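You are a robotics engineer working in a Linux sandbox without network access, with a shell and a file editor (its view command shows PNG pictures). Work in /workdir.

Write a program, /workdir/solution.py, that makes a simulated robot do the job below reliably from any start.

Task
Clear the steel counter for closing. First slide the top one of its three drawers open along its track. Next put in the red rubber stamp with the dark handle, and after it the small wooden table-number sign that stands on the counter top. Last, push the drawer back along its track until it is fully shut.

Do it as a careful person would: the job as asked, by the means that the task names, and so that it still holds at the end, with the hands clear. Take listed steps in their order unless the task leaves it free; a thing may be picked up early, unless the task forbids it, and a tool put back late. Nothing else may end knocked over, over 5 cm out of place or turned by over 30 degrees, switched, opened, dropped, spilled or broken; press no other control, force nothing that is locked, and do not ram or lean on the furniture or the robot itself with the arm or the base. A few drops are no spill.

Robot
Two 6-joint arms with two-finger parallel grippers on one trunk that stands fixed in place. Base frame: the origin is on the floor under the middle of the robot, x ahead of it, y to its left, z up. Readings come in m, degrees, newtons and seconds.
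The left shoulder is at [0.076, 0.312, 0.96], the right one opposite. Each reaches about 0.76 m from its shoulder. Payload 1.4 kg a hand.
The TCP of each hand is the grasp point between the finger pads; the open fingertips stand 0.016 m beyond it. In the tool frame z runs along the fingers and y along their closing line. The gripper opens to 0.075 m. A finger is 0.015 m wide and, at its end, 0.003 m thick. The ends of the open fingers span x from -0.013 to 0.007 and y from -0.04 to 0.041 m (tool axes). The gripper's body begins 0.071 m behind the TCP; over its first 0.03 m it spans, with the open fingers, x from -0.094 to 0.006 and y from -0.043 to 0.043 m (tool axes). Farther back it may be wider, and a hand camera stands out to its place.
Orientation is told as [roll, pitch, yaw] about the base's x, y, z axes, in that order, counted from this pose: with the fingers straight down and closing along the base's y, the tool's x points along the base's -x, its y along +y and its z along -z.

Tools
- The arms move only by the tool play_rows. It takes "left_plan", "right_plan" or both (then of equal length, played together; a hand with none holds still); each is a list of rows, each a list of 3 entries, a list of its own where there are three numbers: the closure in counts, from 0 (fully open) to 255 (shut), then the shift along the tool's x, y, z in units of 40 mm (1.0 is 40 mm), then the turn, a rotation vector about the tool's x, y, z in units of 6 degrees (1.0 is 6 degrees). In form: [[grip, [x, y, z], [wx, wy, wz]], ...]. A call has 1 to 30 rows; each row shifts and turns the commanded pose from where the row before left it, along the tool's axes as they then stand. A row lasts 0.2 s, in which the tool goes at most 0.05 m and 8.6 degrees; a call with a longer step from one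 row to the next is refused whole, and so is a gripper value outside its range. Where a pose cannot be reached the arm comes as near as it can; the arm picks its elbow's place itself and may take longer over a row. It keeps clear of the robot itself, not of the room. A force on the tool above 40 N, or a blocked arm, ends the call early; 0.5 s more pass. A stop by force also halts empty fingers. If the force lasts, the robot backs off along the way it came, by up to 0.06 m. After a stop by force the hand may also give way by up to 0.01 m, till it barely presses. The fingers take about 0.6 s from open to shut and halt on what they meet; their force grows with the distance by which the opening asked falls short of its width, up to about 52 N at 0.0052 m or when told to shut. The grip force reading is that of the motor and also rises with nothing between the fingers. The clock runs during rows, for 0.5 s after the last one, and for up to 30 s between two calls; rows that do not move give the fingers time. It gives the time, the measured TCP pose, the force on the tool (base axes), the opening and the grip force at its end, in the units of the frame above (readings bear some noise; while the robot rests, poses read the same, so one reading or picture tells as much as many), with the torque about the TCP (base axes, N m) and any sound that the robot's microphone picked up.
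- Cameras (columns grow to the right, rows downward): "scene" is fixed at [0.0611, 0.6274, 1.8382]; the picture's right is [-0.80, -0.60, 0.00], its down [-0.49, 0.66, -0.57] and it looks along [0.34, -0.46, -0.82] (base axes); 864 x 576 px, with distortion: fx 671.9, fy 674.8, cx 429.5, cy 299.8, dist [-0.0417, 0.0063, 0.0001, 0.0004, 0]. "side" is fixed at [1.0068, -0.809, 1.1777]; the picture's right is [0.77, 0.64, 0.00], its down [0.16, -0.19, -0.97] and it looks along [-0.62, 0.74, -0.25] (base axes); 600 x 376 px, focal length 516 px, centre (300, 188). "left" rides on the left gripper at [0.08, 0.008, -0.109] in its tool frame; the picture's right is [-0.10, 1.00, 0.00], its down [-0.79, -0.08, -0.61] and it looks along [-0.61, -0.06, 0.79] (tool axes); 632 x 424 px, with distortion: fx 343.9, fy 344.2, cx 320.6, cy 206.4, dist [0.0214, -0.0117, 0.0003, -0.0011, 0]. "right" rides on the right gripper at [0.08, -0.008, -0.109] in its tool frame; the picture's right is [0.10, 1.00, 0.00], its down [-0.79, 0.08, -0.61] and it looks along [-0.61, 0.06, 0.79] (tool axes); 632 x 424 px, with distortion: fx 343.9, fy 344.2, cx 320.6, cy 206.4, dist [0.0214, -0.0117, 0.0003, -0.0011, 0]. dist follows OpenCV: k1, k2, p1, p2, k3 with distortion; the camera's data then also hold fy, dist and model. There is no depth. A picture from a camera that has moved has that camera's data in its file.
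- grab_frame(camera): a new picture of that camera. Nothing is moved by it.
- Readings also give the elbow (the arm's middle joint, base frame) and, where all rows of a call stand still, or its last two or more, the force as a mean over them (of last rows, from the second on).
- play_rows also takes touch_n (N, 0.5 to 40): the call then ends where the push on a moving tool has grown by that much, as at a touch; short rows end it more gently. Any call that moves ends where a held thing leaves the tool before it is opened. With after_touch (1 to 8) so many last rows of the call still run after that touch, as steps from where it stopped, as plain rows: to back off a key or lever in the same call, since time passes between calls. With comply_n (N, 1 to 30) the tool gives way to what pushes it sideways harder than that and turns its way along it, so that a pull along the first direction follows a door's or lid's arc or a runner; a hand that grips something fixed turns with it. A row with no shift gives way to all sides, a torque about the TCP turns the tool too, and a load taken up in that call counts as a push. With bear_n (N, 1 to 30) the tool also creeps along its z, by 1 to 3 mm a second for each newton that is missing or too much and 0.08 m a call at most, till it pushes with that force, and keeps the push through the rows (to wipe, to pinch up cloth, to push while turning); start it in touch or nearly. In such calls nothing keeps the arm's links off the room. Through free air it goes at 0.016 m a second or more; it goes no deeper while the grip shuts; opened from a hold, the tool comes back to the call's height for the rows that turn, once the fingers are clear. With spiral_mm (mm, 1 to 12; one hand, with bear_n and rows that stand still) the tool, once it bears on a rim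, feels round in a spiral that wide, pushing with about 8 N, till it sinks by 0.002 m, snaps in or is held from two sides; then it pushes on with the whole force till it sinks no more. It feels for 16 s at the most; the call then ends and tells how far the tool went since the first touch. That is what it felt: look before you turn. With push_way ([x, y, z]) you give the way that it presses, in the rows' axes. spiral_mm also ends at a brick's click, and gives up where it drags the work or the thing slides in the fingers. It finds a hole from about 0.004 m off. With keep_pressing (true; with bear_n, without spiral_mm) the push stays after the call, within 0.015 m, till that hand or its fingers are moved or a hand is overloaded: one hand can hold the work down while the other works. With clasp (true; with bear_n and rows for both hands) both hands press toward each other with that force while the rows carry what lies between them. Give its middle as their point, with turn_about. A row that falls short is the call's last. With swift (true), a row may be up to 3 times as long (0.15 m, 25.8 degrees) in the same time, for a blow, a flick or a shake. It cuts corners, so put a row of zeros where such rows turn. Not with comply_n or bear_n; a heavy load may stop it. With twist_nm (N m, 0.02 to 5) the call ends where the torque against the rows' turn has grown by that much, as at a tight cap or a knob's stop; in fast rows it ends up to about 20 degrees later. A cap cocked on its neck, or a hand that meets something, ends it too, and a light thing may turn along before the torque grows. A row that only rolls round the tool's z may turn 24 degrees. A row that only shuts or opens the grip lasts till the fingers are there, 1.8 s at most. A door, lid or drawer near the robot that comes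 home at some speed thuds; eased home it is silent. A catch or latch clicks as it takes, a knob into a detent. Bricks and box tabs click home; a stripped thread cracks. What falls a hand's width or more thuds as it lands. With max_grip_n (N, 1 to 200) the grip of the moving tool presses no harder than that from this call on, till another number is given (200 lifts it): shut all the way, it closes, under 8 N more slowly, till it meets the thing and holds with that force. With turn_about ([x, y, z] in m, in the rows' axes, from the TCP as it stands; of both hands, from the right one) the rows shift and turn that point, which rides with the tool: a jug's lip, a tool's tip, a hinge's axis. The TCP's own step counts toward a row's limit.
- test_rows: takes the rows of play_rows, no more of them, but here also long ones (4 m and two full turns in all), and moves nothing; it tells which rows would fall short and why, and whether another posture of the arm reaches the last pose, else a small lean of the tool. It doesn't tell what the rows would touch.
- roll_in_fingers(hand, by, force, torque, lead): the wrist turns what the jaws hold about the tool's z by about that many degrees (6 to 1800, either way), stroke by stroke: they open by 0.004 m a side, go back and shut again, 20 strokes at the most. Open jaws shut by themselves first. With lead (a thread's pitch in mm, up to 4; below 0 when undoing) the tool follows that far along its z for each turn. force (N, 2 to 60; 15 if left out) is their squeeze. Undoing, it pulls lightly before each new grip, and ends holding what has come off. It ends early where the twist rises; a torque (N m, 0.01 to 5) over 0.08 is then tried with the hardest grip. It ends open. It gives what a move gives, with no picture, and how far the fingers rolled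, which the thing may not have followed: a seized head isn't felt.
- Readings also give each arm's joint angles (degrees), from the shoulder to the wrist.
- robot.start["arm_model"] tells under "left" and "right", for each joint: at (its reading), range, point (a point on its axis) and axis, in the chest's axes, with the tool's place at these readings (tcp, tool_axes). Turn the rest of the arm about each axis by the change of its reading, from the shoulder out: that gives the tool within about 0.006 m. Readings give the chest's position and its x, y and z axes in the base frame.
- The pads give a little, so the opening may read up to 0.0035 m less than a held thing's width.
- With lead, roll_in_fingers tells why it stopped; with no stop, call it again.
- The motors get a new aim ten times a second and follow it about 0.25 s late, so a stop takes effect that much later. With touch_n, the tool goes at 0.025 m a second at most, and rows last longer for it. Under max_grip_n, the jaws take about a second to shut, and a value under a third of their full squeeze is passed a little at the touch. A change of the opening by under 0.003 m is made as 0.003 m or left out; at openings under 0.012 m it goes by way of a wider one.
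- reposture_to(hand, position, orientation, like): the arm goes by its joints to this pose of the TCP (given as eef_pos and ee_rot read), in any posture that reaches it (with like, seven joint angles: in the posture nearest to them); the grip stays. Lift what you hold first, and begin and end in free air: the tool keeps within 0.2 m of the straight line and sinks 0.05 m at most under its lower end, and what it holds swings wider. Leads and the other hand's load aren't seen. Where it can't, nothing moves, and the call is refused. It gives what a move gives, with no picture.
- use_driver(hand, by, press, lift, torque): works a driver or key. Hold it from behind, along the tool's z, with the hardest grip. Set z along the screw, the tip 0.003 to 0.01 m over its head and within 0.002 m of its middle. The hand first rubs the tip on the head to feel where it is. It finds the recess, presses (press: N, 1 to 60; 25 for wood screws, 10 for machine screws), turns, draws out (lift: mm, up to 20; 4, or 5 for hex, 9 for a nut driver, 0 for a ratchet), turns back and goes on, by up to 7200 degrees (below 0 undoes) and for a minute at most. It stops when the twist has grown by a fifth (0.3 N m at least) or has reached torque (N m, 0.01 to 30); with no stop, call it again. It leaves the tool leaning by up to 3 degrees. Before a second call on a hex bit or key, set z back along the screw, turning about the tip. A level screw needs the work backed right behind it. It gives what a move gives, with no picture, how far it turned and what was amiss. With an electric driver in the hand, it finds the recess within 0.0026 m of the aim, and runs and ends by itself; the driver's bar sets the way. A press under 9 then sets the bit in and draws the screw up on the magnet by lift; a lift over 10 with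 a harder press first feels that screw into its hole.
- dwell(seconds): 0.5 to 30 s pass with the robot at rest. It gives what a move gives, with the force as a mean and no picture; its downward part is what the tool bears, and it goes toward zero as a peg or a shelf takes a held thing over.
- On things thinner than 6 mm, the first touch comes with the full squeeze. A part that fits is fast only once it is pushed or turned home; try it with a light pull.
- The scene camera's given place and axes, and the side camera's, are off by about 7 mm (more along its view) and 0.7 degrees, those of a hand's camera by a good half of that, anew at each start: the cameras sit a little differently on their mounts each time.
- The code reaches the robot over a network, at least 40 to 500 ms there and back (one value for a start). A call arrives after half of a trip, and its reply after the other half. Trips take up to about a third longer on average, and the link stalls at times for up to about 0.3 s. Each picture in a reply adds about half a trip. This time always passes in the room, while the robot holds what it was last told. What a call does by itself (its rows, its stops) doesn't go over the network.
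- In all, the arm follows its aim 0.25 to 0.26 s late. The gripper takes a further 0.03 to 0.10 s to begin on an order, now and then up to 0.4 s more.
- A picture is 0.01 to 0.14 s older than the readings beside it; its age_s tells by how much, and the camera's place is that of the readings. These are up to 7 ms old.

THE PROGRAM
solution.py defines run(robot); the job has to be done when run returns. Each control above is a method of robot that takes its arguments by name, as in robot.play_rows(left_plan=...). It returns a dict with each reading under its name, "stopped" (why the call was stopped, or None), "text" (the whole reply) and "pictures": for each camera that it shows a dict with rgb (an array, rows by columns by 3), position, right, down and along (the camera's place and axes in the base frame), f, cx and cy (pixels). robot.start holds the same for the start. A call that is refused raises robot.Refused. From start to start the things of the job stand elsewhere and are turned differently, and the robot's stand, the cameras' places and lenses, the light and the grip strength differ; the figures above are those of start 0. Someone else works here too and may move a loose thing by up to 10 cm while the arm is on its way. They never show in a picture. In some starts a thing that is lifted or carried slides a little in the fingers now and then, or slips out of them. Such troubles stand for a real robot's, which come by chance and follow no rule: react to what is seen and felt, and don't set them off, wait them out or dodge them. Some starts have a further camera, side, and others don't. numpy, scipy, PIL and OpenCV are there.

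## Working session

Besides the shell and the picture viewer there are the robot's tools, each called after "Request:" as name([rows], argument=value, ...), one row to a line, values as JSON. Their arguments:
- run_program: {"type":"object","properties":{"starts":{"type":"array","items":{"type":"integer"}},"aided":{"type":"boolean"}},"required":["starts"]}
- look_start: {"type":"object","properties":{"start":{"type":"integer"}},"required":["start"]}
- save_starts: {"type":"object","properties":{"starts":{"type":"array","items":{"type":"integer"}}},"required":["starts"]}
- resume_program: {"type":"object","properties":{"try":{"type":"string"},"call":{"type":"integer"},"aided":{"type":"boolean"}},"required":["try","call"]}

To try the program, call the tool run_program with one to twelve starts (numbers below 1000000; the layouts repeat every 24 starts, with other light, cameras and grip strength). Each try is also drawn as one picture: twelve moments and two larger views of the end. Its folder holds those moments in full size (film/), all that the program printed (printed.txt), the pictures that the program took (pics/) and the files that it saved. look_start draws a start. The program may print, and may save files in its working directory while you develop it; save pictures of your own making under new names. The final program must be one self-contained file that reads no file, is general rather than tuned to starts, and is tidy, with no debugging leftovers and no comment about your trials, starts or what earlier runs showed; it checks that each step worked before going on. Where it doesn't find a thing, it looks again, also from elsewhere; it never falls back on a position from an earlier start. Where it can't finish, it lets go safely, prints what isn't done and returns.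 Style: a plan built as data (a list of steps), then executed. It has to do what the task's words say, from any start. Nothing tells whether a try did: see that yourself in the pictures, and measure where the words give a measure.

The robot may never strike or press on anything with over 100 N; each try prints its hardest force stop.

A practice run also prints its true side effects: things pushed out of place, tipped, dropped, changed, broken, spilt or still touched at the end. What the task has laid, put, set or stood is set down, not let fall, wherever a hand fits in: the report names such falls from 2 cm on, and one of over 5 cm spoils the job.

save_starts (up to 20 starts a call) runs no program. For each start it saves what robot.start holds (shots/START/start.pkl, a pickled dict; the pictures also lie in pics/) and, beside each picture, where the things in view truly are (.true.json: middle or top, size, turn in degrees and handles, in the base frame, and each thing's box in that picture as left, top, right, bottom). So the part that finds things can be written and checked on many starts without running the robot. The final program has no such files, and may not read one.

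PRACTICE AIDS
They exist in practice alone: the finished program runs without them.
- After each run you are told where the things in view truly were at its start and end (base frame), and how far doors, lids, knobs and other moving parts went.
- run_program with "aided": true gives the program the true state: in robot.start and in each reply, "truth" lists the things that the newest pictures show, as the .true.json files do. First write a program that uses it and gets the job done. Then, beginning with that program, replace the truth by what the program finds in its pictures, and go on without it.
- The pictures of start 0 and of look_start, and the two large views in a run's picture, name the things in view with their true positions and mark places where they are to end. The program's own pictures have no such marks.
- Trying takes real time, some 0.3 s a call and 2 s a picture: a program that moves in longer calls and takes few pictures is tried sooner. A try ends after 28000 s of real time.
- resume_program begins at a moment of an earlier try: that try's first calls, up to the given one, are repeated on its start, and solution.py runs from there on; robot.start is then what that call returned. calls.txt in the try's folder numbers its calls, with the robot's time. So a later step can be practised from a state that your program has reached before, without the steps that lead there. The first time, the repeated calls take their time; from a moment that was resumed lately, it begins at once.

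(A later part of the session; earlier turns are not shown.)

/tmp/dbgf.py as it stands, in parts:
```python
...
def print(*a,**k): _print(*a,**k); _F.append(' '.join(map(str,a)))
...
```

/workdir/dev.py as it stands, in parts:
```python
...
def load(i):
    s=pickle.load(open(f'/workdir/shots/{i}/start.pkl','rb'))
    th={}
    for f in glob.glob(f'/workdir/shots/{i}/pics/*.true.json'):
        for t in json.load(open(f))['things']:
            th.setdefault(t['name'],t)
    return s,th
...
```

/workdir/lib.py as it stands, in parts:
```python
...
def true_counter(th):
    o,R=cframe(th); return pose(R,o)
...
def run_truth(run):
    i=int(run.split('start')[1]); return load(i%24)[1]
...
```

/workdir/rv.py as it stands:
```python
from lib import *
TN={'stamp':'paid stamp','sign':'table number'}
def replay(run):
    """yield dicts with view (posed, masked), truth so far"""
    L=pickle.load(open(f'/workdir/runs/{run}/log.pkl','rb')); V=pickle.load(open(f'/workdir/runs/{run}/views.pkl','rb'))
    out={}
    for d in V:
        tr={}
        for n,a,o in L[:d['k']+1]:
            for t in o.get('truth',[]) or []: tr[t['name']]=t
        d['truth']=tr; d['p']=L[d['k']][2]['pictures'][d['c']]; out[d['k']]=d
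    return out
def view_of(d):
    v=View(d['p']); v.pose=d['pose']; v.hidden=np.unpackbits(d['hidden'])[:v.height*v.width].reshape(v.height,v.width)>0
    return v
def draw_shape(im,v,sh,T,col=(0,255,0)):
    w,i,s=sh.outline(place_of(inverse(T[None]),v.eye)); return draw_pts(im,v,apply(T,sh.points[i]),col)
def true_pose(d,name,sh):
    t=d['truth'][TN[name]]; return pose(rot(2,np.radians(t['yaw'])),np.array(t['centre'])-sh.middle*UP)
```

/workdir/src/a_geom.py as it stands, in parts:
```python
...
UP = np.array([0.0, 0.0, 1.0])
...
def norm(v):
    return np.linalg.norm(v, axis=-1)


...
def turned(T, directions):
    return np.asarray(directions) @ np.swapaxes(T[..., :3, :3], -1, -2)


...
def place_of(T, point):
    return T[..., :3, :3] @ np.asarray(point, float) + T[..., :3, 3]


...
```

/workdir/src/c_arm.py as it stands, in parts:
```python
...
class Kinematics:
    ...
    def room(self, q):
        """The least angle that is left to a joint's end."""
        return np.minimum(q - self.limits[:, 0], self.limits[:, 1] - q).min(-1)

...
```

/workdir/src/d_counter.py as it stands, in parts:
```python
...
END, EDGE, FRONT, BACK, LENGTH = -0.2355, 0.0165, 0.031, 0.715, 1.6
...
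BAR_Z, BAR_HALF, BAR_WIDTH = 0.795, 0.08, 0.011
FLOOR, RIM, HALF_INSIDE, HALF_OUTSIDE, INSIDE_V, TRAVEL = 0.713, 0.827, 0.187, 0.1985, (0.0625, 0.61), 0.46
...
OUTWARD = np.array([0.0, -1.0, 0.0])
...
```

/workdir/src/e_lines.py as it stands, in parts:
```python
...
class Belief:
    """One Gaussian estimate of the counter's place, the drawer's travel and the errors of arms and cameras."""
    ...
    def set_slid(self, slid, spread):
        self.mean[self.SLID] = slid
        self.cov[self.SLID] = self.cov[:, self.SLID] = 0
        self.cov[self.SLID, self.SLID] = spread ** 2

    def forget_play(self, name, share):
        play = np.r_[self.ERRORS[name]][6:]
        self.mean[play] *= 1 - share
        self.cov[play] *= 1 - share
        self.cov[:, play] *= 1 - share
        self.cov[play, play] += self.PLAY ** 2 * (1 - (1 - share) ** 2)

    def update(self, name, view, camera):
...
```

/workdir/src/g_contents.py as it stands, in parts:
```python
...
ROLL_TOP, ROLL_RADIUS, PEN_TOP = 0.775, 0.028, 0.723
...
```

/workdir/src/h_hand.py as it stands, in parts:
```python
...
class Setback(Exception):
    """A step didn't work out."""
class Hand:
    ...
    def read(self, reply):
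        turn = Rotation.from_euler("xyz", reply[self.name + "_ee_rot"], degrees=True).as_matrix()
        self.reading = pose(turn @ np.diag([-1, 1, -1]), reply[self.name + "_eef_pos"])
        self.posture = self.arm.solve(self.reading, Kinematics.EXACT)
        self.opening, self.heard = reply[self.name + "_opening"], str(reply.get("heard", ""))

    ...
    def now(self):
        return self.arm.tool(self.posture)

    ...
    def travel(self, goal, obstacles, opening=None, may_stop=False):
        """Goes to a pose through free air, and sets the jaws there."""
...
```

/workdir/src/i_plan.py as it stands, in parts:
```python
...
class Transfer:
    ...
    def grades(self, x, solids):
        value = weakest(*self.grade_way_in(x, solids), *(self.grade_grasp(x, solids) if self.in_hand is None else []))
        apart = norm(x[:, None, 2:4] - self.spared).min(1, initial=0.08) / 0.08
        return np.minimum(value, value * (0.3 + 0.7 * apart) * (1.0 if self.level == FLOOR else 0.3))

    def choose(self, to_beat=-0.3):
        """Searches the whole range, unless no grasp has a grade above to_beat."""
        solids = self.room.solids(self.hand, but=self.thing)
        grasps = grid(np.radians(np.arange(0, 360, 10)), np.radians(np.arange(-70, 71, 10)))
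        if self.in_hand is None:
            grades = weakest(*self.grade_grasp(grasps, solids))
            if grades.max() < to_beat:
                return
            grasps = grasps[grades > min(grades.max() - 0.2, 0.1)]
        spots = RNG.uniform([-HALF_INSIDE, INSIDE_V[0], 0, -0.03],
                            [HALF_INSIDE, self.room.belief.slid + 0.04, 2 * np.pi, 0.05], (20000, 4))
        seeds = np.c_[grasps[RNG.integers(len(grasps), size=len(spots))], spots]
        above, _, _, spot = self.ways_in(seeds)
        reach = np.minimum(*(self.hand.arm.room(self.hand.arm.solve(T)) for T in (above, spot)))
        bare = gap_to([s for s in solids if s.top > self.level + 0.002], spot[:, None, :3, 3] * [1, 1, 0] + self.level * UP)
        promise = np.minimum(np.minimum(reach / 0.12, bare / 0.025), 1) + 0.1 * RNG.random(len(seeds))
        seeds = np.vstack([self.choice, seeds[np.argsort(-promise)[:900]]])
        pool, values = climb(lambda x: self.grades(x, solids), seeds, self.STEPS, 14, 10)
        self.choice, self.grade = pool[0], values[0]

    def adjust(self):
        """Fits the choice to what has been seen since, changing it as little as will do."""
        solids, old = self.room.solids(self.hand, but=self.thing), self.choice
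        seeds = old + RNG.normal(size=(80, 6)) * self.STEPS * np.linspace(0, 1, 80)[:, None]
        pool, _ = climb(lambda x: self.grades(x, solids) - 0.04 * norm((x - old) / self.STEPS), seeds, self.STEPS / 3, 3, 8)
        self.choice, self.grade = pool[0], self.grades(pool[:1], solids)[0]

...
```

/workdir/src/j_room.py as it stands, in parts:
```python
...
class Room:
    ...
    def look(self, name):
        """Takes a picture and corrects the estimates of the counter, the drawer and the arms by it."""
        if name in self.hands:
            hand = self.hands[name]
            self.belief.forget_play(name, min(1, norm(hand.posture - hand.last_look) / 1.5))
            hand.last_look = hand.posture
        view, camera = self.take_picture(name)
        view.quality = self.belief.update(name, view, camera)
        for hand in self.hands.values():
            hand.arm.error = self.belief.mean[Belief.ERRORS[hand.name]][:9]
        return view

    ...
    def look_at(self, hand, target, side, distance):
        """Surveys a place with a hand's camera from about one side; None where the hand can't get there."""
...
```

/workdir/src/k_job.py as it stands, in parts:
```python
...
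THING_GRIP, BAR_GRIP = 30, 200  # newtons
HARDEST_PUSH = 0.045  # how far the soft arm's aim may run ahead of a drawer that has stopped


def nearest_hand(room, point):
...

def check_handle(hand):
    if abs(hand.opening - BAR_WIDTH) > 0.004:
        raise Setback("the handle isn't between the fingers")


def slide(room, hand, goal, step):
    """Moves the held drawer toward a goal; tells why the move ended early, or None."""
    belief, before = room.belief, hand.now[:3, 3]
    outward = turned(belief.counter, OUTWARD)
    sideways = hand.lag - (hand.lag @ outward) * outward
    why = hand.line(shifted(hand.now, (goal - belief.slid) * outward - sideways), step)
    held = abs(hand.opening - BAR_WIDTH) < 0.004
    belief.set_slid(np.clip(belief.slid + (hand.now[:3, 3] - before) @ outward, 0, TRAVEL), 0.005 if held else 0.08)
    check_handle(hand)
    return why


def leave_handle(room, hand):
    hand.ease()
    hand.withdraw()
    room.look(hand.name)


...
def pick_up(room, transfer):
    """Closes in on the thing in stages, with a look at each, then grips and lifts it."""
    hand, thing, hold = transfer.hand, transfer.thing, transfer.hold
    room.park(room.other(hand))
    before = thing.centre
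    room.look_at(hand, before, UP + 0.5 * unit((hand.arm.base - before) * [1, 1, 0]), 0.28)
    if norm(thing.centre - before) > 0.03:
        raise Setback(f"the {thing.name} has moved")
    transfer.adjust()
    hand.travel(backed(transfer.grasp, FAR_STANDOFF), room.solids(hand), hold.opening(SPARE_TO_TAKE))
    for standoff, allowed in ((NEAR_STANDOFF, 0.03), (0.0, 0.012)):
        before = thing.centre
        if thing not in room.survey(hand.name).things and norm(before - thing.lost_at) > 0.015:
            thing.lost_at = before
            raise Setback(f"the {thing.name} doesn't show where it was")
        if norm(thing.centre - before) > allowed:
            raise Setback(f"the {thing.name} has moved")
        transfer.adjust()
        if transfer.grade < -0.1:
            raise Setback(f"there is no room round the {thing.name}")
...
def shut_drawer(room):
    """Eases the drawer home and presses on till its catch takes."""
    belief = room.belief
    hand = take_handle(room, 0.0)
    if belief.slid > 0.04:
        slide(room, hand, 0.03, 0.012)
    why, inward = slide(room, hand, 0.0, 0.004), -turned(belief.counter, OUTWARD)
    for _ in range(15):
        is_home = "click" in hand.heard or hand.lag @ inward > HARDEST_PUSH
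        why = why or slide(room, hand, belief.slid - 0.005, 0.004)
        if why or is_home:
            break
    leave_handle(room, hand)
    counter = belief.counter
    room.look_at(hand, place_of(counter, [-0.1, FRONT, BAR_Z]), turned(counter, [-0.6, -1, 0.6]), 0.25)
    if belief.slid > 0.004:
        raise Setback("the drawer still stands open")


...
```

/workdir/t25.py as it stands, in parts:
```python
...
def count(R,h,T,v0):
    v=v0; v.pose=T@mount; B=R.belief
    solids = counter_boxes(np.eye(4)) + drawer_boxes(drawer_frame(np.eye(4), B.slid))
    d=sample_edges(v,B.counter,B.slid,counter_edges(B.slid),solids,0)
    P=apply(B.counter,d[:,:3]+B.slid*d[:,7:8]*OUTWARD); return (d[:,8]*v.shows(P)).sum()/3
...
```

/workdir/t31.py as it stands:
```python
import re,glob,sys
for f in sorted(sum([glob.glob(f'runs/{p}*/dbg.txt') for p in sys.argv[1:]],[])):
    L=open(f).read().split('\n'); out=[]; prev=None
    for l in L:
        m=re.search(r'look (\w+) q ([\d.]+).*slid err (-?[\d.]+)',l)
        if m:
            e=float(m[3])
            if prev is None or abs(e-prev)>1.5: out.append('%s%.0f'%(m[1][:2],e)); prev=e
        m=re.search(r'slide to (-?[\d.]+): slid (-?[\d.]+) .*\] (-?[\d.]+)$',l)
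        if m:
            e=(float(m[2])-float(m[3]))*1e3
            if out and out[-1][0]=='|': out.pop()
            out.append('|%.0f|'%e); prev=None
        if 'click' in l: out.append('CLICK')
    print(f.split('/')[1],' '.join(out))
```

```bash
cd /workdir && export OMP_NUM_THREADS=1 && cat > t32.py <<'E'
from rv import *
import glob
for f in sorted(glob.glob('runs/009*')+glob.glob('runs/011*')+glob.glob('runs/012*')):
    run=f.split('/')[1]
    try: L=pickle.load(open(f+'/log.pkl','rb'))
    except Exception as e: continue
    C=true_counter(run_truth(run)); o=turned(C,OUTWARD)
    k0=[k for k,(n,a,x) in enumerate(L) if a.get('max_grip_n')==200][0]; name=[h for h in('left','right') if h+'_plan' in L[k0][1]][0]
    s=''
    for k in range(k0,k0+8):
        x=L[k][2]
        if name+'_eef_pos' not in x: continue
        t={t['name']:t for t in x.get('truth',[])}.get('top counter drawer')
        d=(np.array(x[name+'_eef_pos'])-L[k0][2][name+'_eef_pos'])@o
        s+=' %.1f/%s/F%.0f'%(d*1e3,'%.1f'%(t['now']*1e3) if t else '-',np.array(x[name+'_ft_force'])@o)
        if x[name+'_opening']>.02: break
    print(run,name,s,flush=True)
E
python t32.py
```

```text
009_start15 right  0.0/-0.0/F2 377.6/370.1/F-8 398.2/390.5/F-8 397.0/390.5/F4 396.9/390.5/F3
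009_start17 right  0.0/-0.0/F2 382.4/371.3/F-8 403.1/391.6/F-7 401.5/391.6/F4 400.8/391.6/F-2
009_start18 right  0.0/0.0/F-2 382.2/375.6/F-6 402.7/395.6/F-7 401.0/395.6/F6 400.3/395.6/F-0
009_start19 right  0.0/-0.0/F4 378.8/365.8/F-5 404.6/391.1/F-8 402.5/391.2/F6 402.5/391.2/F3
009_start3 right  0.0/-0.0/F1 377.6/371.0/F-8 399.1/392.3/F-9 397.1/392.4/F6 396.7/392.4/F-3
009_start5 right  0.0/0.0/F3 371.9/370.4/F-7 396.9/395.3/F-10 395.5/395.4/F6 395.6/395.4/F0
009_start7 right  0.0/-0.0/F6 374.1/368.8/F-6 395.4/389.9/F-8 393.9/390.0/F2 394.0/390.0/F-0
009_start9 right  0.0/-0.0/F3 382.2/370.2/F-6 403.6/390.9/F1 401.3/391.0/F8 400.7/391.0/F3
011_start23 right  0.0/-0.0/F2 378.2/370.7/F-8 401.2/393.2/F-4 399.6/393.2/F4 398.9/393.2/F-3
011_start44 right  0.0/-0.0/F-2 377.9/370.0/F-7 400.9/392.7/F-8 398.8/392.7/F4 398.0/392.7/F1
011_start45 right  0.0/-0.0/F6 378.6/370.8/F-6 399.1/390.6/F-9 397.1/390.7/F2 397.3/390.7/F1
011_start46 right  0.0/0.0/F5 296.2/295.0/F-6 309.8/308.3/F-6 308.9/308.4/F1 309.3/308.4/F0
011_start49 right  0.0/-0.0/F0 377.5/372.0/F-7 397.7/391.9/F-9 395.8/391.9/F4 395.3/391.9/F2
011_start57 right  0.0/-0.0/F2 380.4/368.7/F-0 403.9/391.4/F-9 402.0/391.4/F1 401.8/391.4/F2
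011_start59 right  0.0/0.1/F-1 382.5/367.4/F-5 405.3/389.0/F-5 403.0/389.2/F-0 402.9/389.2/F-0
011_start60 right  0.0/-0.0/F4 383.2/375.2/F-6 399.4/390.8/F-7 397.9/390.8/F4 397.6/390.8/F3
011_start62 right  0.0/0.0/F4 284.4/280.7/F-4 298.8/295.1/F-5 298.5/295.1/F-2 298.5/295.1/F1
011_start64 right  0.0/0.1/F-0 186.1/181.1/F-6 202.4/197.2/F-5 200.5/197.2/F0 200.8/197.2/F1
012_start45 right  0.0/-0.0/F4 377.4/369.1/F-7 398.7/389.8/F-6 397.3/390.1/F2 396.6/390.1/F0
012_start50 right  0.0/0.0/F-1 379.2/373.9/F-7 399.2/393.5/F-10 397.3/393.6/F4 397.0/393.6/F1
012_start51 right  0.0/-0.0/F2 376.5/369.8/F-7 398.3/391.7/F-7 396.9/391.7/F6 395.7/391.7/F1
012_start52 right  0.0/-0.0/F2 382.7/371.9/F-3 404.3/393.0/F-8 402.6/393.0/F4 401.7/393.0/F-1
012_start53 right  0.0/-0.0/F2 372.5/371.4/F-7 397.3/396.4/F-8 395.6/396.4/F6 395.3/396.4/F3
012_start55 right  0.0/-0.0/F1 377.6/371.2/F-7 393.6/386.9/F-8 396.5/389.6/F-7 394.9/389.6/F1 394.5/389.6/F1
012_start70 right  0.0/-0.0/F1 295.3/293.9/F-6 306.0/304.8/F-5 305.7/305.0/F1 305.8/305.0/F-0
012_start86 right  0.0/-0.0/F1 286.7/283.1/F-4 298.0/294.7/F-4 297.6/294.7/F-1 297.7/294.7/F-1
012_start88 right  0.0/-0.0/F0 191.8/186.4/F-3 204.9/199.4/F-6 203.2/199.4/F1 203.1/199.4/F-0
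012_start9 right  0.0/-0.0/F3 383.7/371.8/F-8 403.1/390.8/F-8 401.6/390.8/F4 401.5/390.8/F2
```

```bash
cd /workdir && mkdir -p old/src5 && cp src/* old/src5/ && python - <<'E'
import re
def sub(f,a,b):
    s=open(f).read(); assert s.count(a)==1,(f,a,s.count(a)); open(f,'w').write(s.replace(a,b))
sub('src/e_lines.py','''    def forget_play(self, name, share):
        play = np.r_[self.ERRORS[name]][6:]
        self.mean[play] *= 1 - share
        self.cov[play] *= 1 - share
        self.cov[:, play] *= 1 - share
        self.cov[play, play] += self.PLAY ** 2 * (1 - (1 - share) ** 2)
''','''    def forget(self, name, spreads, share=1.0):
        """Forgets a share of what is known of a hand's play, or of a fixed camera's mount."""
        part = np.r_[self.ERRORS[name]][-6:]
        self.mean[part] *= 1 - share
        self.cov[part] *= 1 - share
        self.cov[:, part] *= 1 - share
        self.cov[part, part] += spreads ** 2 * (1 - (1 - share) ** 2)
''')
sub('src/j_room.py','''            self.belief.forget_play(name, min(1, norm(hand.posture - hand.last_look) / 1.5))
            hand.last_look = hand.posture
''','''            self.belief.forget(name, Belief.PLAY, min(1, norm(hand.posture - hand.last_look) / 1.5))
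            hand.last_look = hand.posture
        else:
            self.belief.forget(name, Belief.MOUNT)  # so that a line that was once mistaken doesn't mislead for good
''')
sub('src/k_job.py','''HARDEST_PUSH = 0.045  # how far the soft arm's aim may run ahead of a drawer that has stopped
''','''HARDEST_PUSH = 0.045  # how far the soft arm's aim may run ahead of a drawer that has stopped
TRUE_SHARE = 0.985  # how much of a hand's travel, as read, reaches the drawer; the rest bends the arm
''')
sub('src/k_job.py','''    held = abs(hand.opening - BAR_WIDTH) < 0.004
    belief.set_slid(np.clip(belief.slid + (hand.now[:3, 3] - before) @ outward, 0, TRAVEL), 0.005 if held else 0.08)
    check_handle(hand)
''','''    slid = np.clip(belief.slid + TRUE_SHARE * (hand.now[:3, 3] - before) @ outward, 0, TRAVEL)
    belief.set_slid(0.0 if "click" in hand.heard and slid < 0.03 else slid, 0.005 if has_handle(hand) else 0.08)
    check_handle(hand)
''')
sub('src/k_job.py','''def check_handle(hand):
    if abs(hand.opening - BAR_WIDTH) > 0.004:
''','''def has_handle(hand):
    return abs(hand.opening - BAR_WIDTH) < 0.004


def check_handle(hand):
    if not has_handle(hand):
''')
sub('src/k_job.py','''    outward = turned(belief.counter, OUTWARD)
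    for v, slant in ((-0.1, 0.3), (0.02, 1.0)):
        room.look_at(hand, place_of(belief.drawer, [-0.03, belief.slid + v, ROLL_TOP]), UP + slant * outward, 0.32)
''','''    look_at_front(room, hand)
    for v, slant in ((-0.1, 0.3), (0.02, 1.0)):
        room.look_at(hand, place_of(belief.counter, [-0.03, v, ROLL_TOP]), turned(belief.counter, [0, -slant, 1]), 0.32)
''')
sub('src/k_job.py','''def leave_handle(room, hand):''','''def look_at_front(room, hand):
    """Sees from above and aside how far the drawer stands out."""
    belief = room.belief
    room.look_at(hand, place_of(belief.drawer, [-0.1, FRONT, BAR_Z]), turned(belief.counter, [-0.5, -0.4, 1]), 0.28)


def leave_handle(room, hand):''')
sub('src/k_job.py','''    if norm(thing.centre - before) > 0.03:
        raise Setback(f"the {thing.name} has moved")
    transfer.adjust()
    hand.travel(''','''    if norm(thing.centre - before) > 0.03:
        transfer.choose()
        if transfer.grade < 0.15:
            raise Setback(f"the {thing.name} has moved")
    transfer.adjust()
    hand.travel(''')
sub('src/i_plan.py','''            if grades.max() < to_beat:
                return
''','''            if grades.max() < to_beat:
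                self.grade = -np.inf
                return
''')
E
grep -n "forget_play" -r src *.py; ./build.sh dbg.py; cat build.sh
```

```text
solution.py:728:    def forget_play(self, name, share):
solution.py:1427:            self.belief.forget_play(name, min(1, norm(hand.posture - hand.last_look) / 1.5))
t6.py:17:                h=H[c]; cam=h.camera(v); B.forget_play(c,min(1,norm(h.posture-h.last_look)/1.5)); h.last_look=h.posture
1942 solution.py
#!/bin/bash
cd /workdir; cat src/head.py src/?_*.py $1 > solution.py && python -c "import solution" && python -m pyflakes solution.py 2>/dev/null; wc -l solution.py
```

```bash
cd /workdir && python - <<'E'
def sub(f,a,b):
    s=open(f).read(); assert s.count(a)==1,(f,a,s.count(a)); open(f,'w').write(s.replace(a,b))
sub('src/k_job.py','''def has_handle(hand):
    return abs(hand.opening - BAR_WIDTH) < 0.004


def check_handle(hand):
    if not has_handle(hand):
''','''def check_handle(room, hand):
    """Makes sure that the handle is held; if it isn't, looks afresh where the drawer stands."""
    if abs(hand.opening - BAR_WIDTH) > 0.004:
        room.belief.set_slid(room.belief.slid, 0.05)
        leave_handle(room, hand)
        look_at_front(room, hand)
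''')
sub('src/k_job.py','''slid < 0.03 else slid, 0.005 if has_handle(hand) else 0.08)
    check_handle(hand)
''','''slid < 0.03 else slid, 0.005)
    check_handle(room, hand)
''')
sub('src/k_job.py','''    check_handle(hand)
    return hand
''','''    check_handle(room, hand)
    return hand
''')
E
./build.sh dbg.py
```

```text
1942 solution.py
```

Request:
run_program(starts=[86,55,59,64,24,35,36,38], aided=true)

```text
start 86: the program ran to its end; ended at 279 s after 126 calls; force stops 0; side effects: none; picture: runs/013_start86/film.png
truly, at the start (base frame, m): top counter drawer middle [0.703, 0.065, 0.744], slid to 0.0 (shut 0.0, open 0.46); paid stamp middle [0.455, 0.052, 0.916], turned 65.0 degrees; table number middle [0.488, 0.146, 0.921], turned 141.0 degrees
truly, at the end (base frame, m): top counter drawer middle [0.703, 0.065, 0.744], slid to -0.0 (shut 0.0, open 0.46); paid stamp middle [0.636, 0.078, 0.749], turned 130.0 degrees; table number middle [0.604, 0.147, 0.754], turned 134.0 degrees
truly, parts that move: top counter drawer slides from 0 (shut) to 460 (open) mm: 0 at the start, 0 to 301.3 on the way, -0 at the end; middle counter drawer slides from 0 (shut) to 460 (open) mm: 0 at the start, 0 to 0 on the way, 0 at the end; calculator clear key slides from 0 (shut) to 2 (open) mm: -0 at the start, -0 to -0 on the way, -0 at the end; soy milk slide slides from 0 (shut) to 100 (open) mm: 100 at the start, 100 to 100 on the way, 100 at the end; snow ice slide slides from 0 (shut) to 100 (open) mm: 0 at the start, 0 to 0 on the way, 0 at the end
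The stamp and the sign are in the top drawer, and it is shut.

start 55: the program ran to its end; ended at 293 s after 122 calls; force stops 0; side effects: none; picture: runs/013_start55/film.png
truly, at the start (base frame, m): top counter drawer middle [0.601, 0.393, 0.744], slid to 0.0 (shut 0.0, open 0.46); paid stamp middle [0.486, 0.19, 0.916], turned 73.0 degrees; table number middle [0.482, 0.295, 0.921], turned -70.0 degrees; dish cloth middle [0.472, 0.747, 0.897], its own corners [[0.574, 0.737, 0.891], [0.456, 0.716, 0.881], [0.361, 0.787, 0.881], [0.573, 0.807, 0.881]], 34% lying open; dish cloth middle [0.65, 0.661, 0.898], its own corners [[0.695, 0.764, 0.881], [0.651, 0.692, 0.881], [0.659, 0.621, 0.881], [0.74, 0.649, 0.881]], 27% lying open
truly, at the end (base frame, m): top counter drawer middle [0.601, 0.393, 0.744], slid to 0.0 (shut 0.0, open 0.46); paid stamp middle [0.631, 0.482, 0.749], turned 51.0 degrees; table number middle [0.487, 0.424, 0.754], turned -96.0 degrees; dish cloth middle [0.472, 0.747, 0.897], its own corners [[0.574, 0.737, 0.891], [0.456, 0.716, 0.881], [0.361, 0.787, 0.881], [0.573, 0.807, 0.881]], 34% lying open
truly, parts that move: top counter drawer slides from 0 (shut) to 460 (open) mm: 0 at the start, 0 to 395.8 on the way, 0 at the end; middle counter drawer slides from 0 (shut) to 460 (open) mm: 0 at the start, 0 to 0 on the way, 0 at the end
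The stamp and the sign are in the top drawer, and it is shut.

start 59: the program ran to its end; ended at 394 s after 159 calls; force stops 0; side effects: none; picture: runs/013_start59/film.png
truly, at the start (base frame, m): top counter drawer middle [0.601, 0.493, 0.744], slid to 0.0 (shut 0.0, open 0.46); paid stamp middle [0.599, 0.323, 0.916], turned -29.0 degrees; table number middle [0.4, 0.405, 0.921], turned 140.0 degrees; dish cloth middle [0.472, 0.847, 0.897], its own corners [[0.574, 0.837, 0.891], [0.456, 0.816, 0.881], [0.361, 0.887, 0.881], [0.573, 0.907, 0.881]], 34% lying open
truly, at the end (base frame, m): top counter drawer middle [0.601, 0.492, 0.744], slid to 0.0007 (shut 0.0, open 0.46); paid stamp middle [0.492, 0.461, 0.749], turned -32.0 degrees; table number middle [0.49, 0.52, 0.754], turned -177.0 degrees
truly, parts that move: top counter drawer slides from 0 (shut) to 460 (open) mm: 0 at the start, 0 to 395.2 on the way, 0.7 at the end; middle counter drawer slides from 0 (shut) to 460 (open) mm: 0 at the start, 0 to 0 on the way, 0 at the end; calculator clear key slides from 0 (shut) to 2 (open) mm: -0 at the start, -0 to -0 on the way, -0 at the end; calculator zero key slides from 0 (shut) to 2 (open) mm: -0 at the start, -0 to -0 on the way, -0 at the end; calculator one key slides from 0 (shut) to 2 (open) mm: -0 at the start, -0 to -0 on the way, -0 at the end; calculator divide key slides from 0 (shut) to 2 (open) mm: -0 at the start, -0 to -0 on the way, -0 at the end; calculator two key slides from 0 (shut) to 2 (open) mm: -0 at the start, -0 to -0 on the way, -0 at the end
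put the sign into the drawer: the sign has moved
put the sign into the drawer: the sign can't go on: it doesn't get down
The stamp and the sign are in the top drawer, and it is shut.

start 64: the program ran to its end; ended at 519 s after 172 calls; force stops 0; side effects: none; picture: runs/013_start64/film.png
truly, at the start (base frame, m): top counter drawer middle [0.632, -0.077, 0.744], slid to 0.0 (shut 0.0, open 0.46); paid stamp middle [0.518, -0.008, 0.916], turned -42.0 degrees; table number middle [0.445, -0.048, 0.921], turned 151.0 degrees; dish cloth middle [0.792, 0.265, 0.897], its own corners [[0.856, 0.186, 0.891], [0.759, 0.255, 0.881], [0.741, 0.372, 0.881], [0.905, 0.236, 0.881]], 34% lying open
truly, at the end (base frame, m): top counter drawer middle [0.632, -0.077, 0.744], slid to -0.0 (shut 0.0, open 0.46); table number middle [0.494, -0.076, 0.764], turned 144.0 degrees
truly, parts that move: top counter drawer slides from 0 (shut) to 460 (open) mm: 0 at the start, 0 to 199.4 on the way, -0 at the end; middle counter drawer slides from 0 (shut) to 460 (open) mm: 0 at the start, 0 to 0 on the way, 0 at the end; calculator clear key slides from 0 (shut) to 2 (open) mm: -0 at the start, -0 to -0 on the way, -0 at the end; calculator zero key slides from 0 (shut) to 2 (open) mm: -0 at the start, -0 to -0 on the way, -0 at the end; calculator divide key slides from 0 (shut) to 2 (open) mm: -0 at the start, -0 to -0 on the way, -0 at the end; calculator one key slides from 0 (shut) to 2 (open) mm: -0 at the start, -0 to -0 on the way, -0 at the end; calculator equals key slides from 0 (shut) to 2 (open) mm: -0 at the start, -0 to -0 on the way, -0 at the end; calculator two key slides from 0 (shut) to 2 (open) mm: -0 at the start,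 -0 to -0 on the way, -0 at the end
put the sign into the drawer: the sign has slipped out of the fingers
The stamp and the sign are in the top drawer, and it is shut.

start 24: the program ran to its end; ended at 320 s after 140 calls; force stops 0; side effects: none; picture: runs/013_start24/film.png
truly, at the start (base frame, m): top counter drawer middle [0.551, 0.343, 0.744], slid to 0.0 (shut 0.0, open 0.46); paid stamp middle [0.587, 0.273, 0.916], turned 39.0 degrees; table number middle [0.503, 0.256, 0.921], turned -12.0 degrees; dish cloth middle [0.422, 0.697, 0.897], its own corners [[0.524, 0.687, 0.891], [0.406, 0.666, 0.881], [0.311, 0.737, 0.881], [0.523, 0.757, 0.881]], 34% lying open; dish cloth middle [0.6, 0.611, 0.898], its own corners [[0.645, 0.714, 0.881], [0.601, 0.642, 0.881], [0.609, 0.571, 0.881], [0.69, 0.599, 0.881]], 27% lying open; middle counter drawer middle [0.551, 0.337, 0.544], slid to 0.0 (shut 0.0, open 0.46)
truly, at the end (base frame, m): top counter drawer middle [0.551, 0.343, 0.744], slid to 0.0 (shut 0.0, open 0.46); paid stamp middle [0.51, 0.309, 0.749], turned -45.0 degrees; table number middle [0.44, 0.403, 0.754], turned -8.0 degrees; dish cloth middle [0.422, 0.697, 0.897], its own corners [[0.524, 0.687, 0.891], [0.406, 0.666, 0.881], [0.311, 0.737, 0.881], [0.523, 0.757, 0.881]], 34% lying open
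truly, parts that move: top counter drawer slides from 0 (shut) to 460 (open) mm: 0 at the start, 0 to 399.7 on the way, 0 at the end; middle counter drawer slides from 0 (shut) to 460 (open) mm: 0 at the start, 0 to 0 on the way, 0 at the end; calculator zero key slides from 0 (shut) to 2 (open) mm: -0 at the start, -0 to -0 on the way, -0 at the end; calculator four key slides from 0 (shut) to 2 (open) mm: -0 at the start, -0 to -0 on the way, -0 at the end; calculator two key slides from 0 (shut) to 2 (open) mm: -0 at the start, -0 to -0 on the way, -0 at the end; calculator divide key slides from 0 (shut) to 2 (open) mm: -0 at the start, -0 to -0 on the way, -0 at the end; calculator five key slides from 0 (shut) to 2 (open) mm: -0 at the start, -0 to -0 on the way, -0 at the end; calculator three key slides from 0 (shut) to 2 (open) mm: -0 at the start, -0 to -0 on the way, -0 at the end
put the stamp into the drawer: the stamp doesn't show where it was
The stamp and the sign are in the top drawer, and it is shut.

start 35: the program ran to its end; ended at 299 s after 120 calls; force stops 0; side effects: none; picture: runs/013_start35/film.png
truly, at the start (base frame, m): top counter drawer middle [0.601, 0.493, 0.744], slid to 0.0 (shut 0.0, open 0.46); paid stamp middle [0.599, 0.323, 0.916], turned -29.0 degrees; table number middle [0.4, 0.405, 0.921], turned 140.0 degrees; dish cloth middle [0.472, 0.847, 0.897], its own corners [[0.574, 0.837, 0.891], [0.456, 0.816, 0.881], [0.361, 0.887, 0.881], [0.573, 0.907, 0.881]], 34% lying open
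truly, at the end (base frame, m): top counter drawer middle [0.601, 0.492, 0.744], slid to 0.0002 (shut 0.0, open 0.46); paid stamp middle [0.585, 0.572, 0.749], turned 19.0 degrees; table number middle [0.488, 0.478, 0.754], turned 176.0 degrees
truly, parts that move: top counter drawer slides from 0 (shut) to 460 (open) mm: 0 at the start, 0 to 393.8 on the way, 0.2 at the end; middle counter drawer slides from 0 (shut) to 460 (open) mm: 0 at the start, 0 to 0 on the way, 0 at the end; calculator clear key slides from 0 (shut) to 2 (open) mm: -0 at the start, -0 to -0 on the way, -0 at the end; calculator zero key slides from 0 (shut) to 2 (open) mm: -0 at the start, -0 to -0 on the way, -0 at the end; calculator one key slides from 0 (shut) to 2 (open) mm: -0 at the start, -0 to -0 on the way, -0 at the end; calculator divide key slides from 0 (shut) to 2 (open) mm: -0 at the start, -0 to -0 on the way, -0 at the end; calculator two key slides from 0 (shut) to 2 (open) mm: -0 at the start, -0 to -0 on the way, -0 at the end
The stamp and the sign are in the top drawer, and it is shut.

start 36: the program ran to its end; ended at 288 s after 126 calls; force stops 0; side effects: none; picture: runs/013_start36/film.png
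truly, at the start (base frame, m): top counter drawer middle [0.551, 0.443, 0.744], slid to 0.0 (shut 0.0, open 0.46); paid stamp middle [0.542, 0.248, 0.916], turned -138.0 degrees; table number middle [0.369, 0.446, 0.921], turned -70.0 degrees; dish cloth middle [0.422, 0.797, 0.897], its own corners [[0.524, 0.787, 0.891], [0.406, 0.766, 0.881], [0.311, 0.837, 0.881], [0.523, 0.857, 0.881]], 34% lying open
truly, at the end (base frame, m): top counter drawer middle [0.551, 0.443, 0.744], slid to 0.0 (shut 0.0, open 0.46); paid stamp middle [0.445, 0.518, 0.749], turned -137.0 degrees; table number middle [0.497, 0.428, 0.754], turned -145.0 degrees; dish cloth middle [0.422, 0.797, 0.897], its own corners [[0.524, 0.787, 0.891], [0.406, 0.766, 0.881], [0.311, 0.837, 0.881], [0.523, 0.857, 0.881]], 34% lying open
truly, parts that move: top counter drawer slides from 0 (shut) to 460 (open) mm: 0 at the start, 0 to 397.7 on the way, 0 at the end; middle counter drawer slides from 0 (shut) to 460 (open) mm: 0 at the start, 0 to 0 on the way, 0 at the end; calculator clear key slides from 0 (shut) to 2 (open) mm: -0 at the start, -0 to -0 on the way, -0 at the end; calculator zero key slides from 0 (shut) to 2 (open) mm: -0 at the start, -0 to -0 on the way, -0 at the end
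The stamp and the sign are in the top drawer, and it is shut.

start 38: the program ran to its end; ended at 252 s after 113 calls; force stops 0; side effects: none; picture: runs/013_start38/film.png
truly, at the start (base frame, m): top counter drawer middle [0.703, 0.065, 0.744], slid to 0.0 (shut 0.0, open 0.46); paid stamp middle [0.455, 0.052, 0.916], turned 65.0 degrees; table number middle [0.488, 0.146, 0.921], turned 141.0 degrees
truly, at the end (base frame, m): top counter drawer middle [0.703, 0.065, 0.744], slid to -0.0 (shut 0.0, open 0.46); paid stamp middle [0.656, 0.066, 0.749], turned 27.0 degrees; table number middle [0.598, 0.134, 0.754], turned 134.0 degrees; soy milk slide middle [-0.228, 0.645, 1.134], slid to 0.1 (shut 0.0, open 0.1); snow ice slide middle [-0.299, 0.574, 1.068], slid to 0.0 (shut 0.0, open 0.1)
truly, parts that move: top counter drawer slides from 0 (shut) to 460 (open) mm: 0 at the start, 0 to 304.3 on the way, -0 at the end; soy milk slide slides from 0 (shut) to 100 (open) mm: 100 at the start, 100 to 100 on the way, 100 at the end; snow ice slide slides from 0 (shut) to 100 (open) mm: 0 at the start, 0 to 0 on the way, 0 at the end; middle counter drawer slides from 0 (shut) to 460 (open) mm: 0 at the start, 0 to 0 on the way, 0 at the end; calculator clear key slides from 0 (shut) to 2 (open) mm: -0 at the start, -0 to -0 on the way, -0 at the end; calculator zero key slides from 0 (shut) to 2 (open) mm: -0 at the start, -0 to -0 on the way, -0 at the end; dumplings slide slides from 0 (shut) to 100 (open) mm: 100 at the start, 100 to 100 on the way, 100 at the end
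The stamp and the sign are in the top drawer, and it is shut.
```

```bash
cd /workdir && python t31.py 013; cut -c1-200 runs/013_start59/dbg.txt | tail -64
```

```text
013_start24 sc-0 |0| ri1 |1| CLICK |0| ri-1
013_start35 sc0 |7| ri4 ri2 le1 |0| CLICK |-0| ri-1
013_start36 sc0 |3| ri6 sc2 |3| CLICK |0| ri0
013_start38 sc0 |1| ri-2 |0| CLICK |0| ri-2
013_start55 sc0 |2| ri4 ri2 le1 |1| CLICK |0| ri-1
013_start59 sc-0 |6| ri4 sc1 |-2| CLICK |-1| ri-2
013_start64 sc0 |-1| ri-3 sc-1 |1| CLICK |0| ri-1
013_start86 sc0 |0| ri0 ri-2 |-2| CLICK |0| ri-2
put the sign into the drawer: the sign has moved
[87 221s] grip left 0.0478 -> 0.0476
[90 228s] grip left 0.075 -> 0.0746
[91 228s] look scene q 0.35 n 12.0 slid 0.3948 bar err [2.4 4.6 0. ] slid err -0.4
[91 228s]    sees sign m 0.61 [0.4796 0.416  0.9201] upright err [ 2.  5. -1.] yaw -0 tilt 0
[91 228s]    sees stamp m 0.56 [0.4944 0.0718 0.7478] upright err [ 2.  6. -1.] yaw -6 tilt 0
[91 228s] plan sign left level 0.713 h0 g 0.66 tilt -29 spot (-114,315) tuck  0
[93 242s] look left q 0.35 n 1.2 slid 0.3948 bar err [2.4 4.6 0. ] slid err -0.4
[93 242s]    sees sign m 0.46 [0.4797 0.4131 0.9205] upright err [ 2.  2. -0.] yaw 1 tilt 0
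[93 242s] adjust sign left level 0.713 h0 g 0.66 tilt -29 spot (-114,315) tuck  0
[95 248s] grip left 0.0485 -> 0.0496
[96 248s] look left q 0.34 n 2.2 slid 0.3948 bar err [2.6 4.5 0. ] slid err -0.4
[96 248s]    sees sign m 0.54 [0.4816 0.4115 0.919 ] upright err [ 4.  0. -2.] yaw 1 tilt 0
[96 248s]    sees stamp m 0.49 [0.4979 0.0628 0.7479] upright err [ 6. -3. -1.] yaw 1 tilt 0
[96 248s] adjust sign left level 0.713 h0 g 0.66 tilt -29 spot (-114,315) tuck  0
[98 257s] reach miss [-0.6  0.7  1.5]
[99 257s] look left q 0.32 n 1.6 slid 0.3948 bar err [2.6 4.4 0. ] slid err -0.4
[99 257s]    sees sign m 0.53 [0.4795 0.4115 0.9204] upright err [ 2.  1. -1.] yaw 1 tilt 0
[99 257s]    sees stamp m 0.19 [0.4965 0.0627 0.7484] upright err [ 4. -3. -1.] yaw -5 tilt 0
[99 257s] adjust sign left level 0.713 h0 g 0.66 tilt -29 spot (-114,315) tuck  0
[101 264s] reach miss [-0.6 -1.5  0.6]
[102 267s] grip left 0 -> 0.0134
[102 267s]    held sign open 0.0134 point [-3.4 -0.  -1.2] lean 0.0 err [ 1.  1. -2.] yaw -1 tilt 0
[104 269s] look left q 0.31 n 2.0 slid 0.3948 bar err [2.6 4.4 0. ] slid err -0.4
[104 269s]    held sign open 0.0134 point [-4.1 -0.3 -1.4] lean 1.3 err [ 2.  1. -1.] yaw -0 tilt 1
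[104 269s] adjust sign left level 0.713 h0 g 0.66 tilt -29 spot (-114,315) tuck  0
[106 275s] look left q 0.33 n 2.2 slid 0.3948 bar err [2.4 4.3 0. ] slid err -0.4
[106 275s]    held sign open 0.0134 point [-2.9  0.6  1. ] lean 0.6 err [ 7.  2. -0.] yaw 2 tilt 2
[106 275s] adjust sign left level 0.713 h0 g 0.66 tilt -29 spot (-114,315) tuck  0
[108 280s] look left q 0.23 n 0.6 slid 0.3948 bar err [2.4 4.3 0. ] slid err -0.4
[108 280s] adjust sign left level 0.713 h0 g 0.66 tilt -29 spot (-114,315) tuck  0
[119 296s] look left q 0.05 n 0.2 slid 0.3948 bar err [2.4 4.3 0. ] slid err -0.4
[119 296s] adjust sign left level 0.713 h0 g 0.36 tilt -28 spot (-113,287) tuck  1
put the sign into the drawer: the sign can't go on: it doesn't get down
[121 303s] adjust sign left level 0.713 h0 g 0.39 tilt -29 spot (-116,281) tuck  0
[123 307s] look left q 0.35 n 3.0 slid 0.3949 bar err [2.3 4.1 0. ] slid err -0.3
[123 307s]    held sign open 0.0134 point [-2.   0.4 21.4] lean 0.1 err [8. 3. 4.] yaw -0 tilt 9
[123 307s]    held sign open 0.0134 point [ 1.6  0.6 24.4] lean 6.7 err [9. 3. 0.] yaw 1 tilt 9
[123 307s] adjust sign left level 0.713 h0 g 0.47 tilt  19 spot (-121,287) tuck  0
[126 314s] look left q 0.31 n 0.9 slid 0.3950 bar err [2.7 3.8 0. ] slid err -0.2
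[126 314s] adjust sign left level 0.713 h0 g 0.47 tilt  19 spot (-121,287) tuck  0
[131 322s] let go: lowest 0.7184 lag [ -3.5   1.7 -13.3] force [0.1, -0.8, 4.0] err [5. 4. 5.] yaw 1 tilt 2
[132 324s] grip left 0.0325 -> 0.0322
[134 326s] look left q 0.35 n 1.2 slid 0.3950 bar err [2.7 3.8 0. ] slid err -0.2
[134 326s]    sees sign m 0.51 [0.4908 0.127  0.7548] upright err [1. 2. 1.] yaw 1 tilt 0
[134 326s]    sees stamp m 0.56 [0.4938 0.0679 0.7495] upright err [2. 2. 0.] yaw -1 tilt 0
[134 326s] bar grip left -1.08
[134 326s] bar grip right 0.88
[136 341s] grip left 0.075 -> 0.075
[138 348s] grip right 0.042 -> 0.0418
[139 348s] look right q 0.31 n 2.8 slid 0.3950 bar err [2.6 3.7 0. ] slid err -0.2
[144 357s] reach miss [0.6 0.2 1.5]
[145 358s] grip right 0 -> 0.0107
[147 366s] slide to 0.0300: slid 0.0425 lag [-6.7  7.4 -7. ] force [-8.6 -9.4  4.5] 0.0444
[148 369s] slide to 0.0000: slid 0.0000 lag [-7.9  4.6 -6.3] force [-6.1 -5.4  2.2] 0.002
[149 371s]   !! None | click | []
[149 371s] slide to -0.0050: slid 0.0000 lag [-6.4  3.9 -0.7] force [ 0.7 -0.3  0.7] 0.0009
[150 373s] slide to -0.0050: slid 0.0001 lag [-5.5  3.9  1.2] force [ 0.1 -2.2 -0.9] 0.0007
[152 375s] grip right 0.0418 -> 0.0418
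[154 378s] look right q 0.24 n 3.1 slid -0.0012 bar err [1.1 5.9 0. ] slid err -1.9
[156 383s] grip right 0.075 -> 0.0746
[157 383s] look right q 0.28 n 6.0 slid -0.0003 bar err [1.2 5.3 0. ] slid err -1.0
The stamp and the sign are in the top drawer, and it is shut.
[159 394s] cpu 98
```

```bash
cd /workdir && for r in runs/013_* runs/012_start5[0-3] runs/012_start9; do echo $r; grep -E "slide to (-|0.0)|click" $r/dbg.txt | cut -c1-120 | sed 's/^\[[0-9]* [0-9]*s\]//'; done
```

```text
runs/013_start24
 slide to 0.0300: slid 0.0423 lag [ 0.4 10.1 -4.6] force [-8.6 -7.5  5.7] 0.0418
   !! None | click | []
 slide to 0.0000: slid 0.0000 lag [ 0.1 10.1 -1.3] force [-10.4  -8.6   4.9] -0.0
 slide to -0.0050: slid 0.0000 lag [-0.2 14.7  0.1] force [-12.5 -11.7   5.8] -0.0
runs/013_start35
 slide to 0.0300: slid 0.0428 lag [-6.4  9.7 -7.8] force [ -7.2 -10.    4.4] 0.0427
   !! None | click | []
 slide to 0.0000: slid 0.0000 lag [-9.   5.6 -6.4] force [-5.  -6.4  3.5] -0.0
 slide to -0.0050: slid 0.0000 lag [-5.4  3.6  6.9] force [ 0.   1.1 -1.1] 0.0002
runs/013_start36
 slide to 0.0300: slid 0.0436 lag [-0.4  9.9 -2.8] force [-7.5 -8.4  2.9] 0.0406
   !! None | click | []
 slide to 0.0000: slid 0.0000 lag [-0.8 12.4 -0.9] force [-11.2 -11.7   5.3] -0.0
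 slide to -0.0050: slid 0.0000 lag [ 0.  17.1 -0.1] force [-11.4 -15.1   5.5] -0.0
runs/013_start38
 slide to 0.0300: slid 0.0406 lag [-0.   6.1  0.8] force [-3.7 -7.7  1.5] 0.0402
   !! None | click | []
 slide to 0.0000: slid 0.0000 lag [-0.   6.1 -0.3] force [-5.4 -9.   2.6] -0.0
 slide to -0.0050: slid 0.0000 lag [ 0.2 10.7  0.2] force [ -6.1 -12.7   5.2] -0.0
runs/013_start55
 slide to 0.0300: slid 0.0442 lag [-1.6  9.4 -1.3] force [-9.  -6.7  3.3] 0.043
   !! None | click | []
 slide to 0.0000: slid 0.0000 lag [ 5.4  8.4 -5.2] force [-17.5 -15.5   7.7] -0.0
 slide to -0.0050: slid 0.0000 lag [-0.4 13.3  0.1] force [ 3.2 -3.4  0.3] -0.0
runs/013_start59
 slide to 0.0300: slid 0.0425 lag [-6.7  7.4 -7. ] force [-8.6 -9.4  4.5] 0.0444
 slide to 0.0000: slid 0.0000 lag [-7.9  4.6 -6.3] force [-6.1 -5.4  2.2] 0.002
   !! None | click | []
 slide to -0.0050: slid 0.0000 lag [-6.4  3.9 -0.7] force [ 0.7 -0.3  0.7] 0.0009
 slide to -0.0050: slid 0.0001 lag [-5.5  3.9  1.2] force [ 0.1 -2.2 -0.9] 0.0007
runs/013_start64
 slide to 0.0300: slid 0.0368 lag [1.7 1.  1.7] force [-0.6 -4.7  0.4] 0.0359
   !! None | click | []
 slide to 0.0000: slid 0.0000 lag [0.4 1.8 0.4] force [-6.2 -4.1  2.4] -0.0
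 slide to -0.0050: slid 0.0000 lag [0.2 6.4 0.1] force [-6. -8.  4.] -0.0
runs/013_start86
 slide to 0.0300: slid 0.0420 lag [1.5 8.6 0.6] force [-3.2 -6.   3.1] 0.044
   !! None | click | []
 slide to 0.0000: slid 0.0000 lag [ 0.4  6.1 -0.4] force [-5.8 -8.7  3.6] -0.0
 slide to -0.0050: slid 0.0000 lag [ 0.2 10.8  0. ] force [-4.6 -9.8  4.6] -0.0
runs/012_start50
 slide to 0.0300: slid 0.0378 lag [-0.4  8.6 -3.1] force [-9.1 -7.6  2.8] 0.0397
   !! None | click | []
 slide to 0.0000: slid 0.0000 lag [-0.4  6.3 -1. ] force [-12.9 -10.8   5.4] -0.0
 slide to -0.0050: slid 0.0000 lag [-0.1 11.  -0. ] force [-14.  -13.    4.6] -0.0
runs/012_start51
 slide to 0.0300: slid 0.0385 lag [-1.2  9.6 -1.6] force [-5.  -6.3  4.3] 0.0415
   !! None | click | []
 slide to 0.0000: slid 0.0000 lag [-0.2  6.4 -1. ] force [-7.1 -6.3  3.2] -0.0
 slide to -0.0050: slid 0.0000 lag [-0.1 11.1  0.1] force [-5.4 -7.1  2.2] -0.0
runs/012_start52
 slide to 0.0300: slid 0.0385 lag [-1.7 10.  -2. ] force [-8.8 -8.2  2.4] 0.0402
   !! None | click | []
 slide to 0.0000: slid 0.0000 lag [-0.3  8.4 -0.5] force [-8.  -7.4  3.7] -0.0
 slide to -0.0050: slid 0.0000 lag [ 0.1 12.9 -0. ] force [-9.  -9.1  4.1] -0.0
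runs/012_start53
 slide to 0.0300: slid 0.0384 lag [-1.5  9.8  0. ] force [-14.   -9.1   4.3] 0.0383
   !! None | click | []
 slide to 0.0000: slid 0.0000 lag [-0.7  9.5 -0.5] force [-13.5 -10.6   4.2] -0.0
 slide to -0.0050: slid 0.0000 lag [-0.1 14.2  0. ] force [-15.2 -13.4   5.6] -0.0
runs/012_start9
 slide to 0.0300: slid 0.0384 lag [-0.3 10.7 -0.5] force [-4.8 -6.6  2.8] 0.0415
   !! None | click | []
 slide to 0.0000: slid 0.0000 lag [ 0.3  7.5 -0.6] force [-6.8 -7.2  3. ] -0.0
 slide to -0.0050: slid 0.0000 lag [ 0.1 12.   0.1] force [-10.2  -9.4   4.9] -0.0
```

```bash
cd /workdir && python - <<'E'
def sub(f,a,b):
    s=open(f).read(); assert s.count(a)==1,(f,a,s.count(a)); open(f,'w').write(s.replace(a,b))
sub('src/k_job.py','''    why, inward = slide(room, hand, 0.0, 0.004), -turned(belief.counter, OUTWARD)
    for _ in range(15):
        is_home = "click" in hand.heard or hand.lag @ inward > HARDEST_PUSH
        why = why or slide(room, hand, belief.slid - 0.005, 0.004)
        if why or is_home:
            break
''','''    inward, enough = -turned(belief.counter, OUTWARD), HARDEST_PUSH
    why = slide(room, hand, 0.0, 0.004)
    for _ in range(15):
        if "click" in hand.heard:
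            enough = max(hand.lag @ inward, 0.006) + 0.004
        if why or hand.lag @ inward > enough:
            break
        why = slide(room, hand, belief.slid - 0.005, 0.004)
''')
E
./build.sh dbg.py
```

```text
1944 solution.py
```

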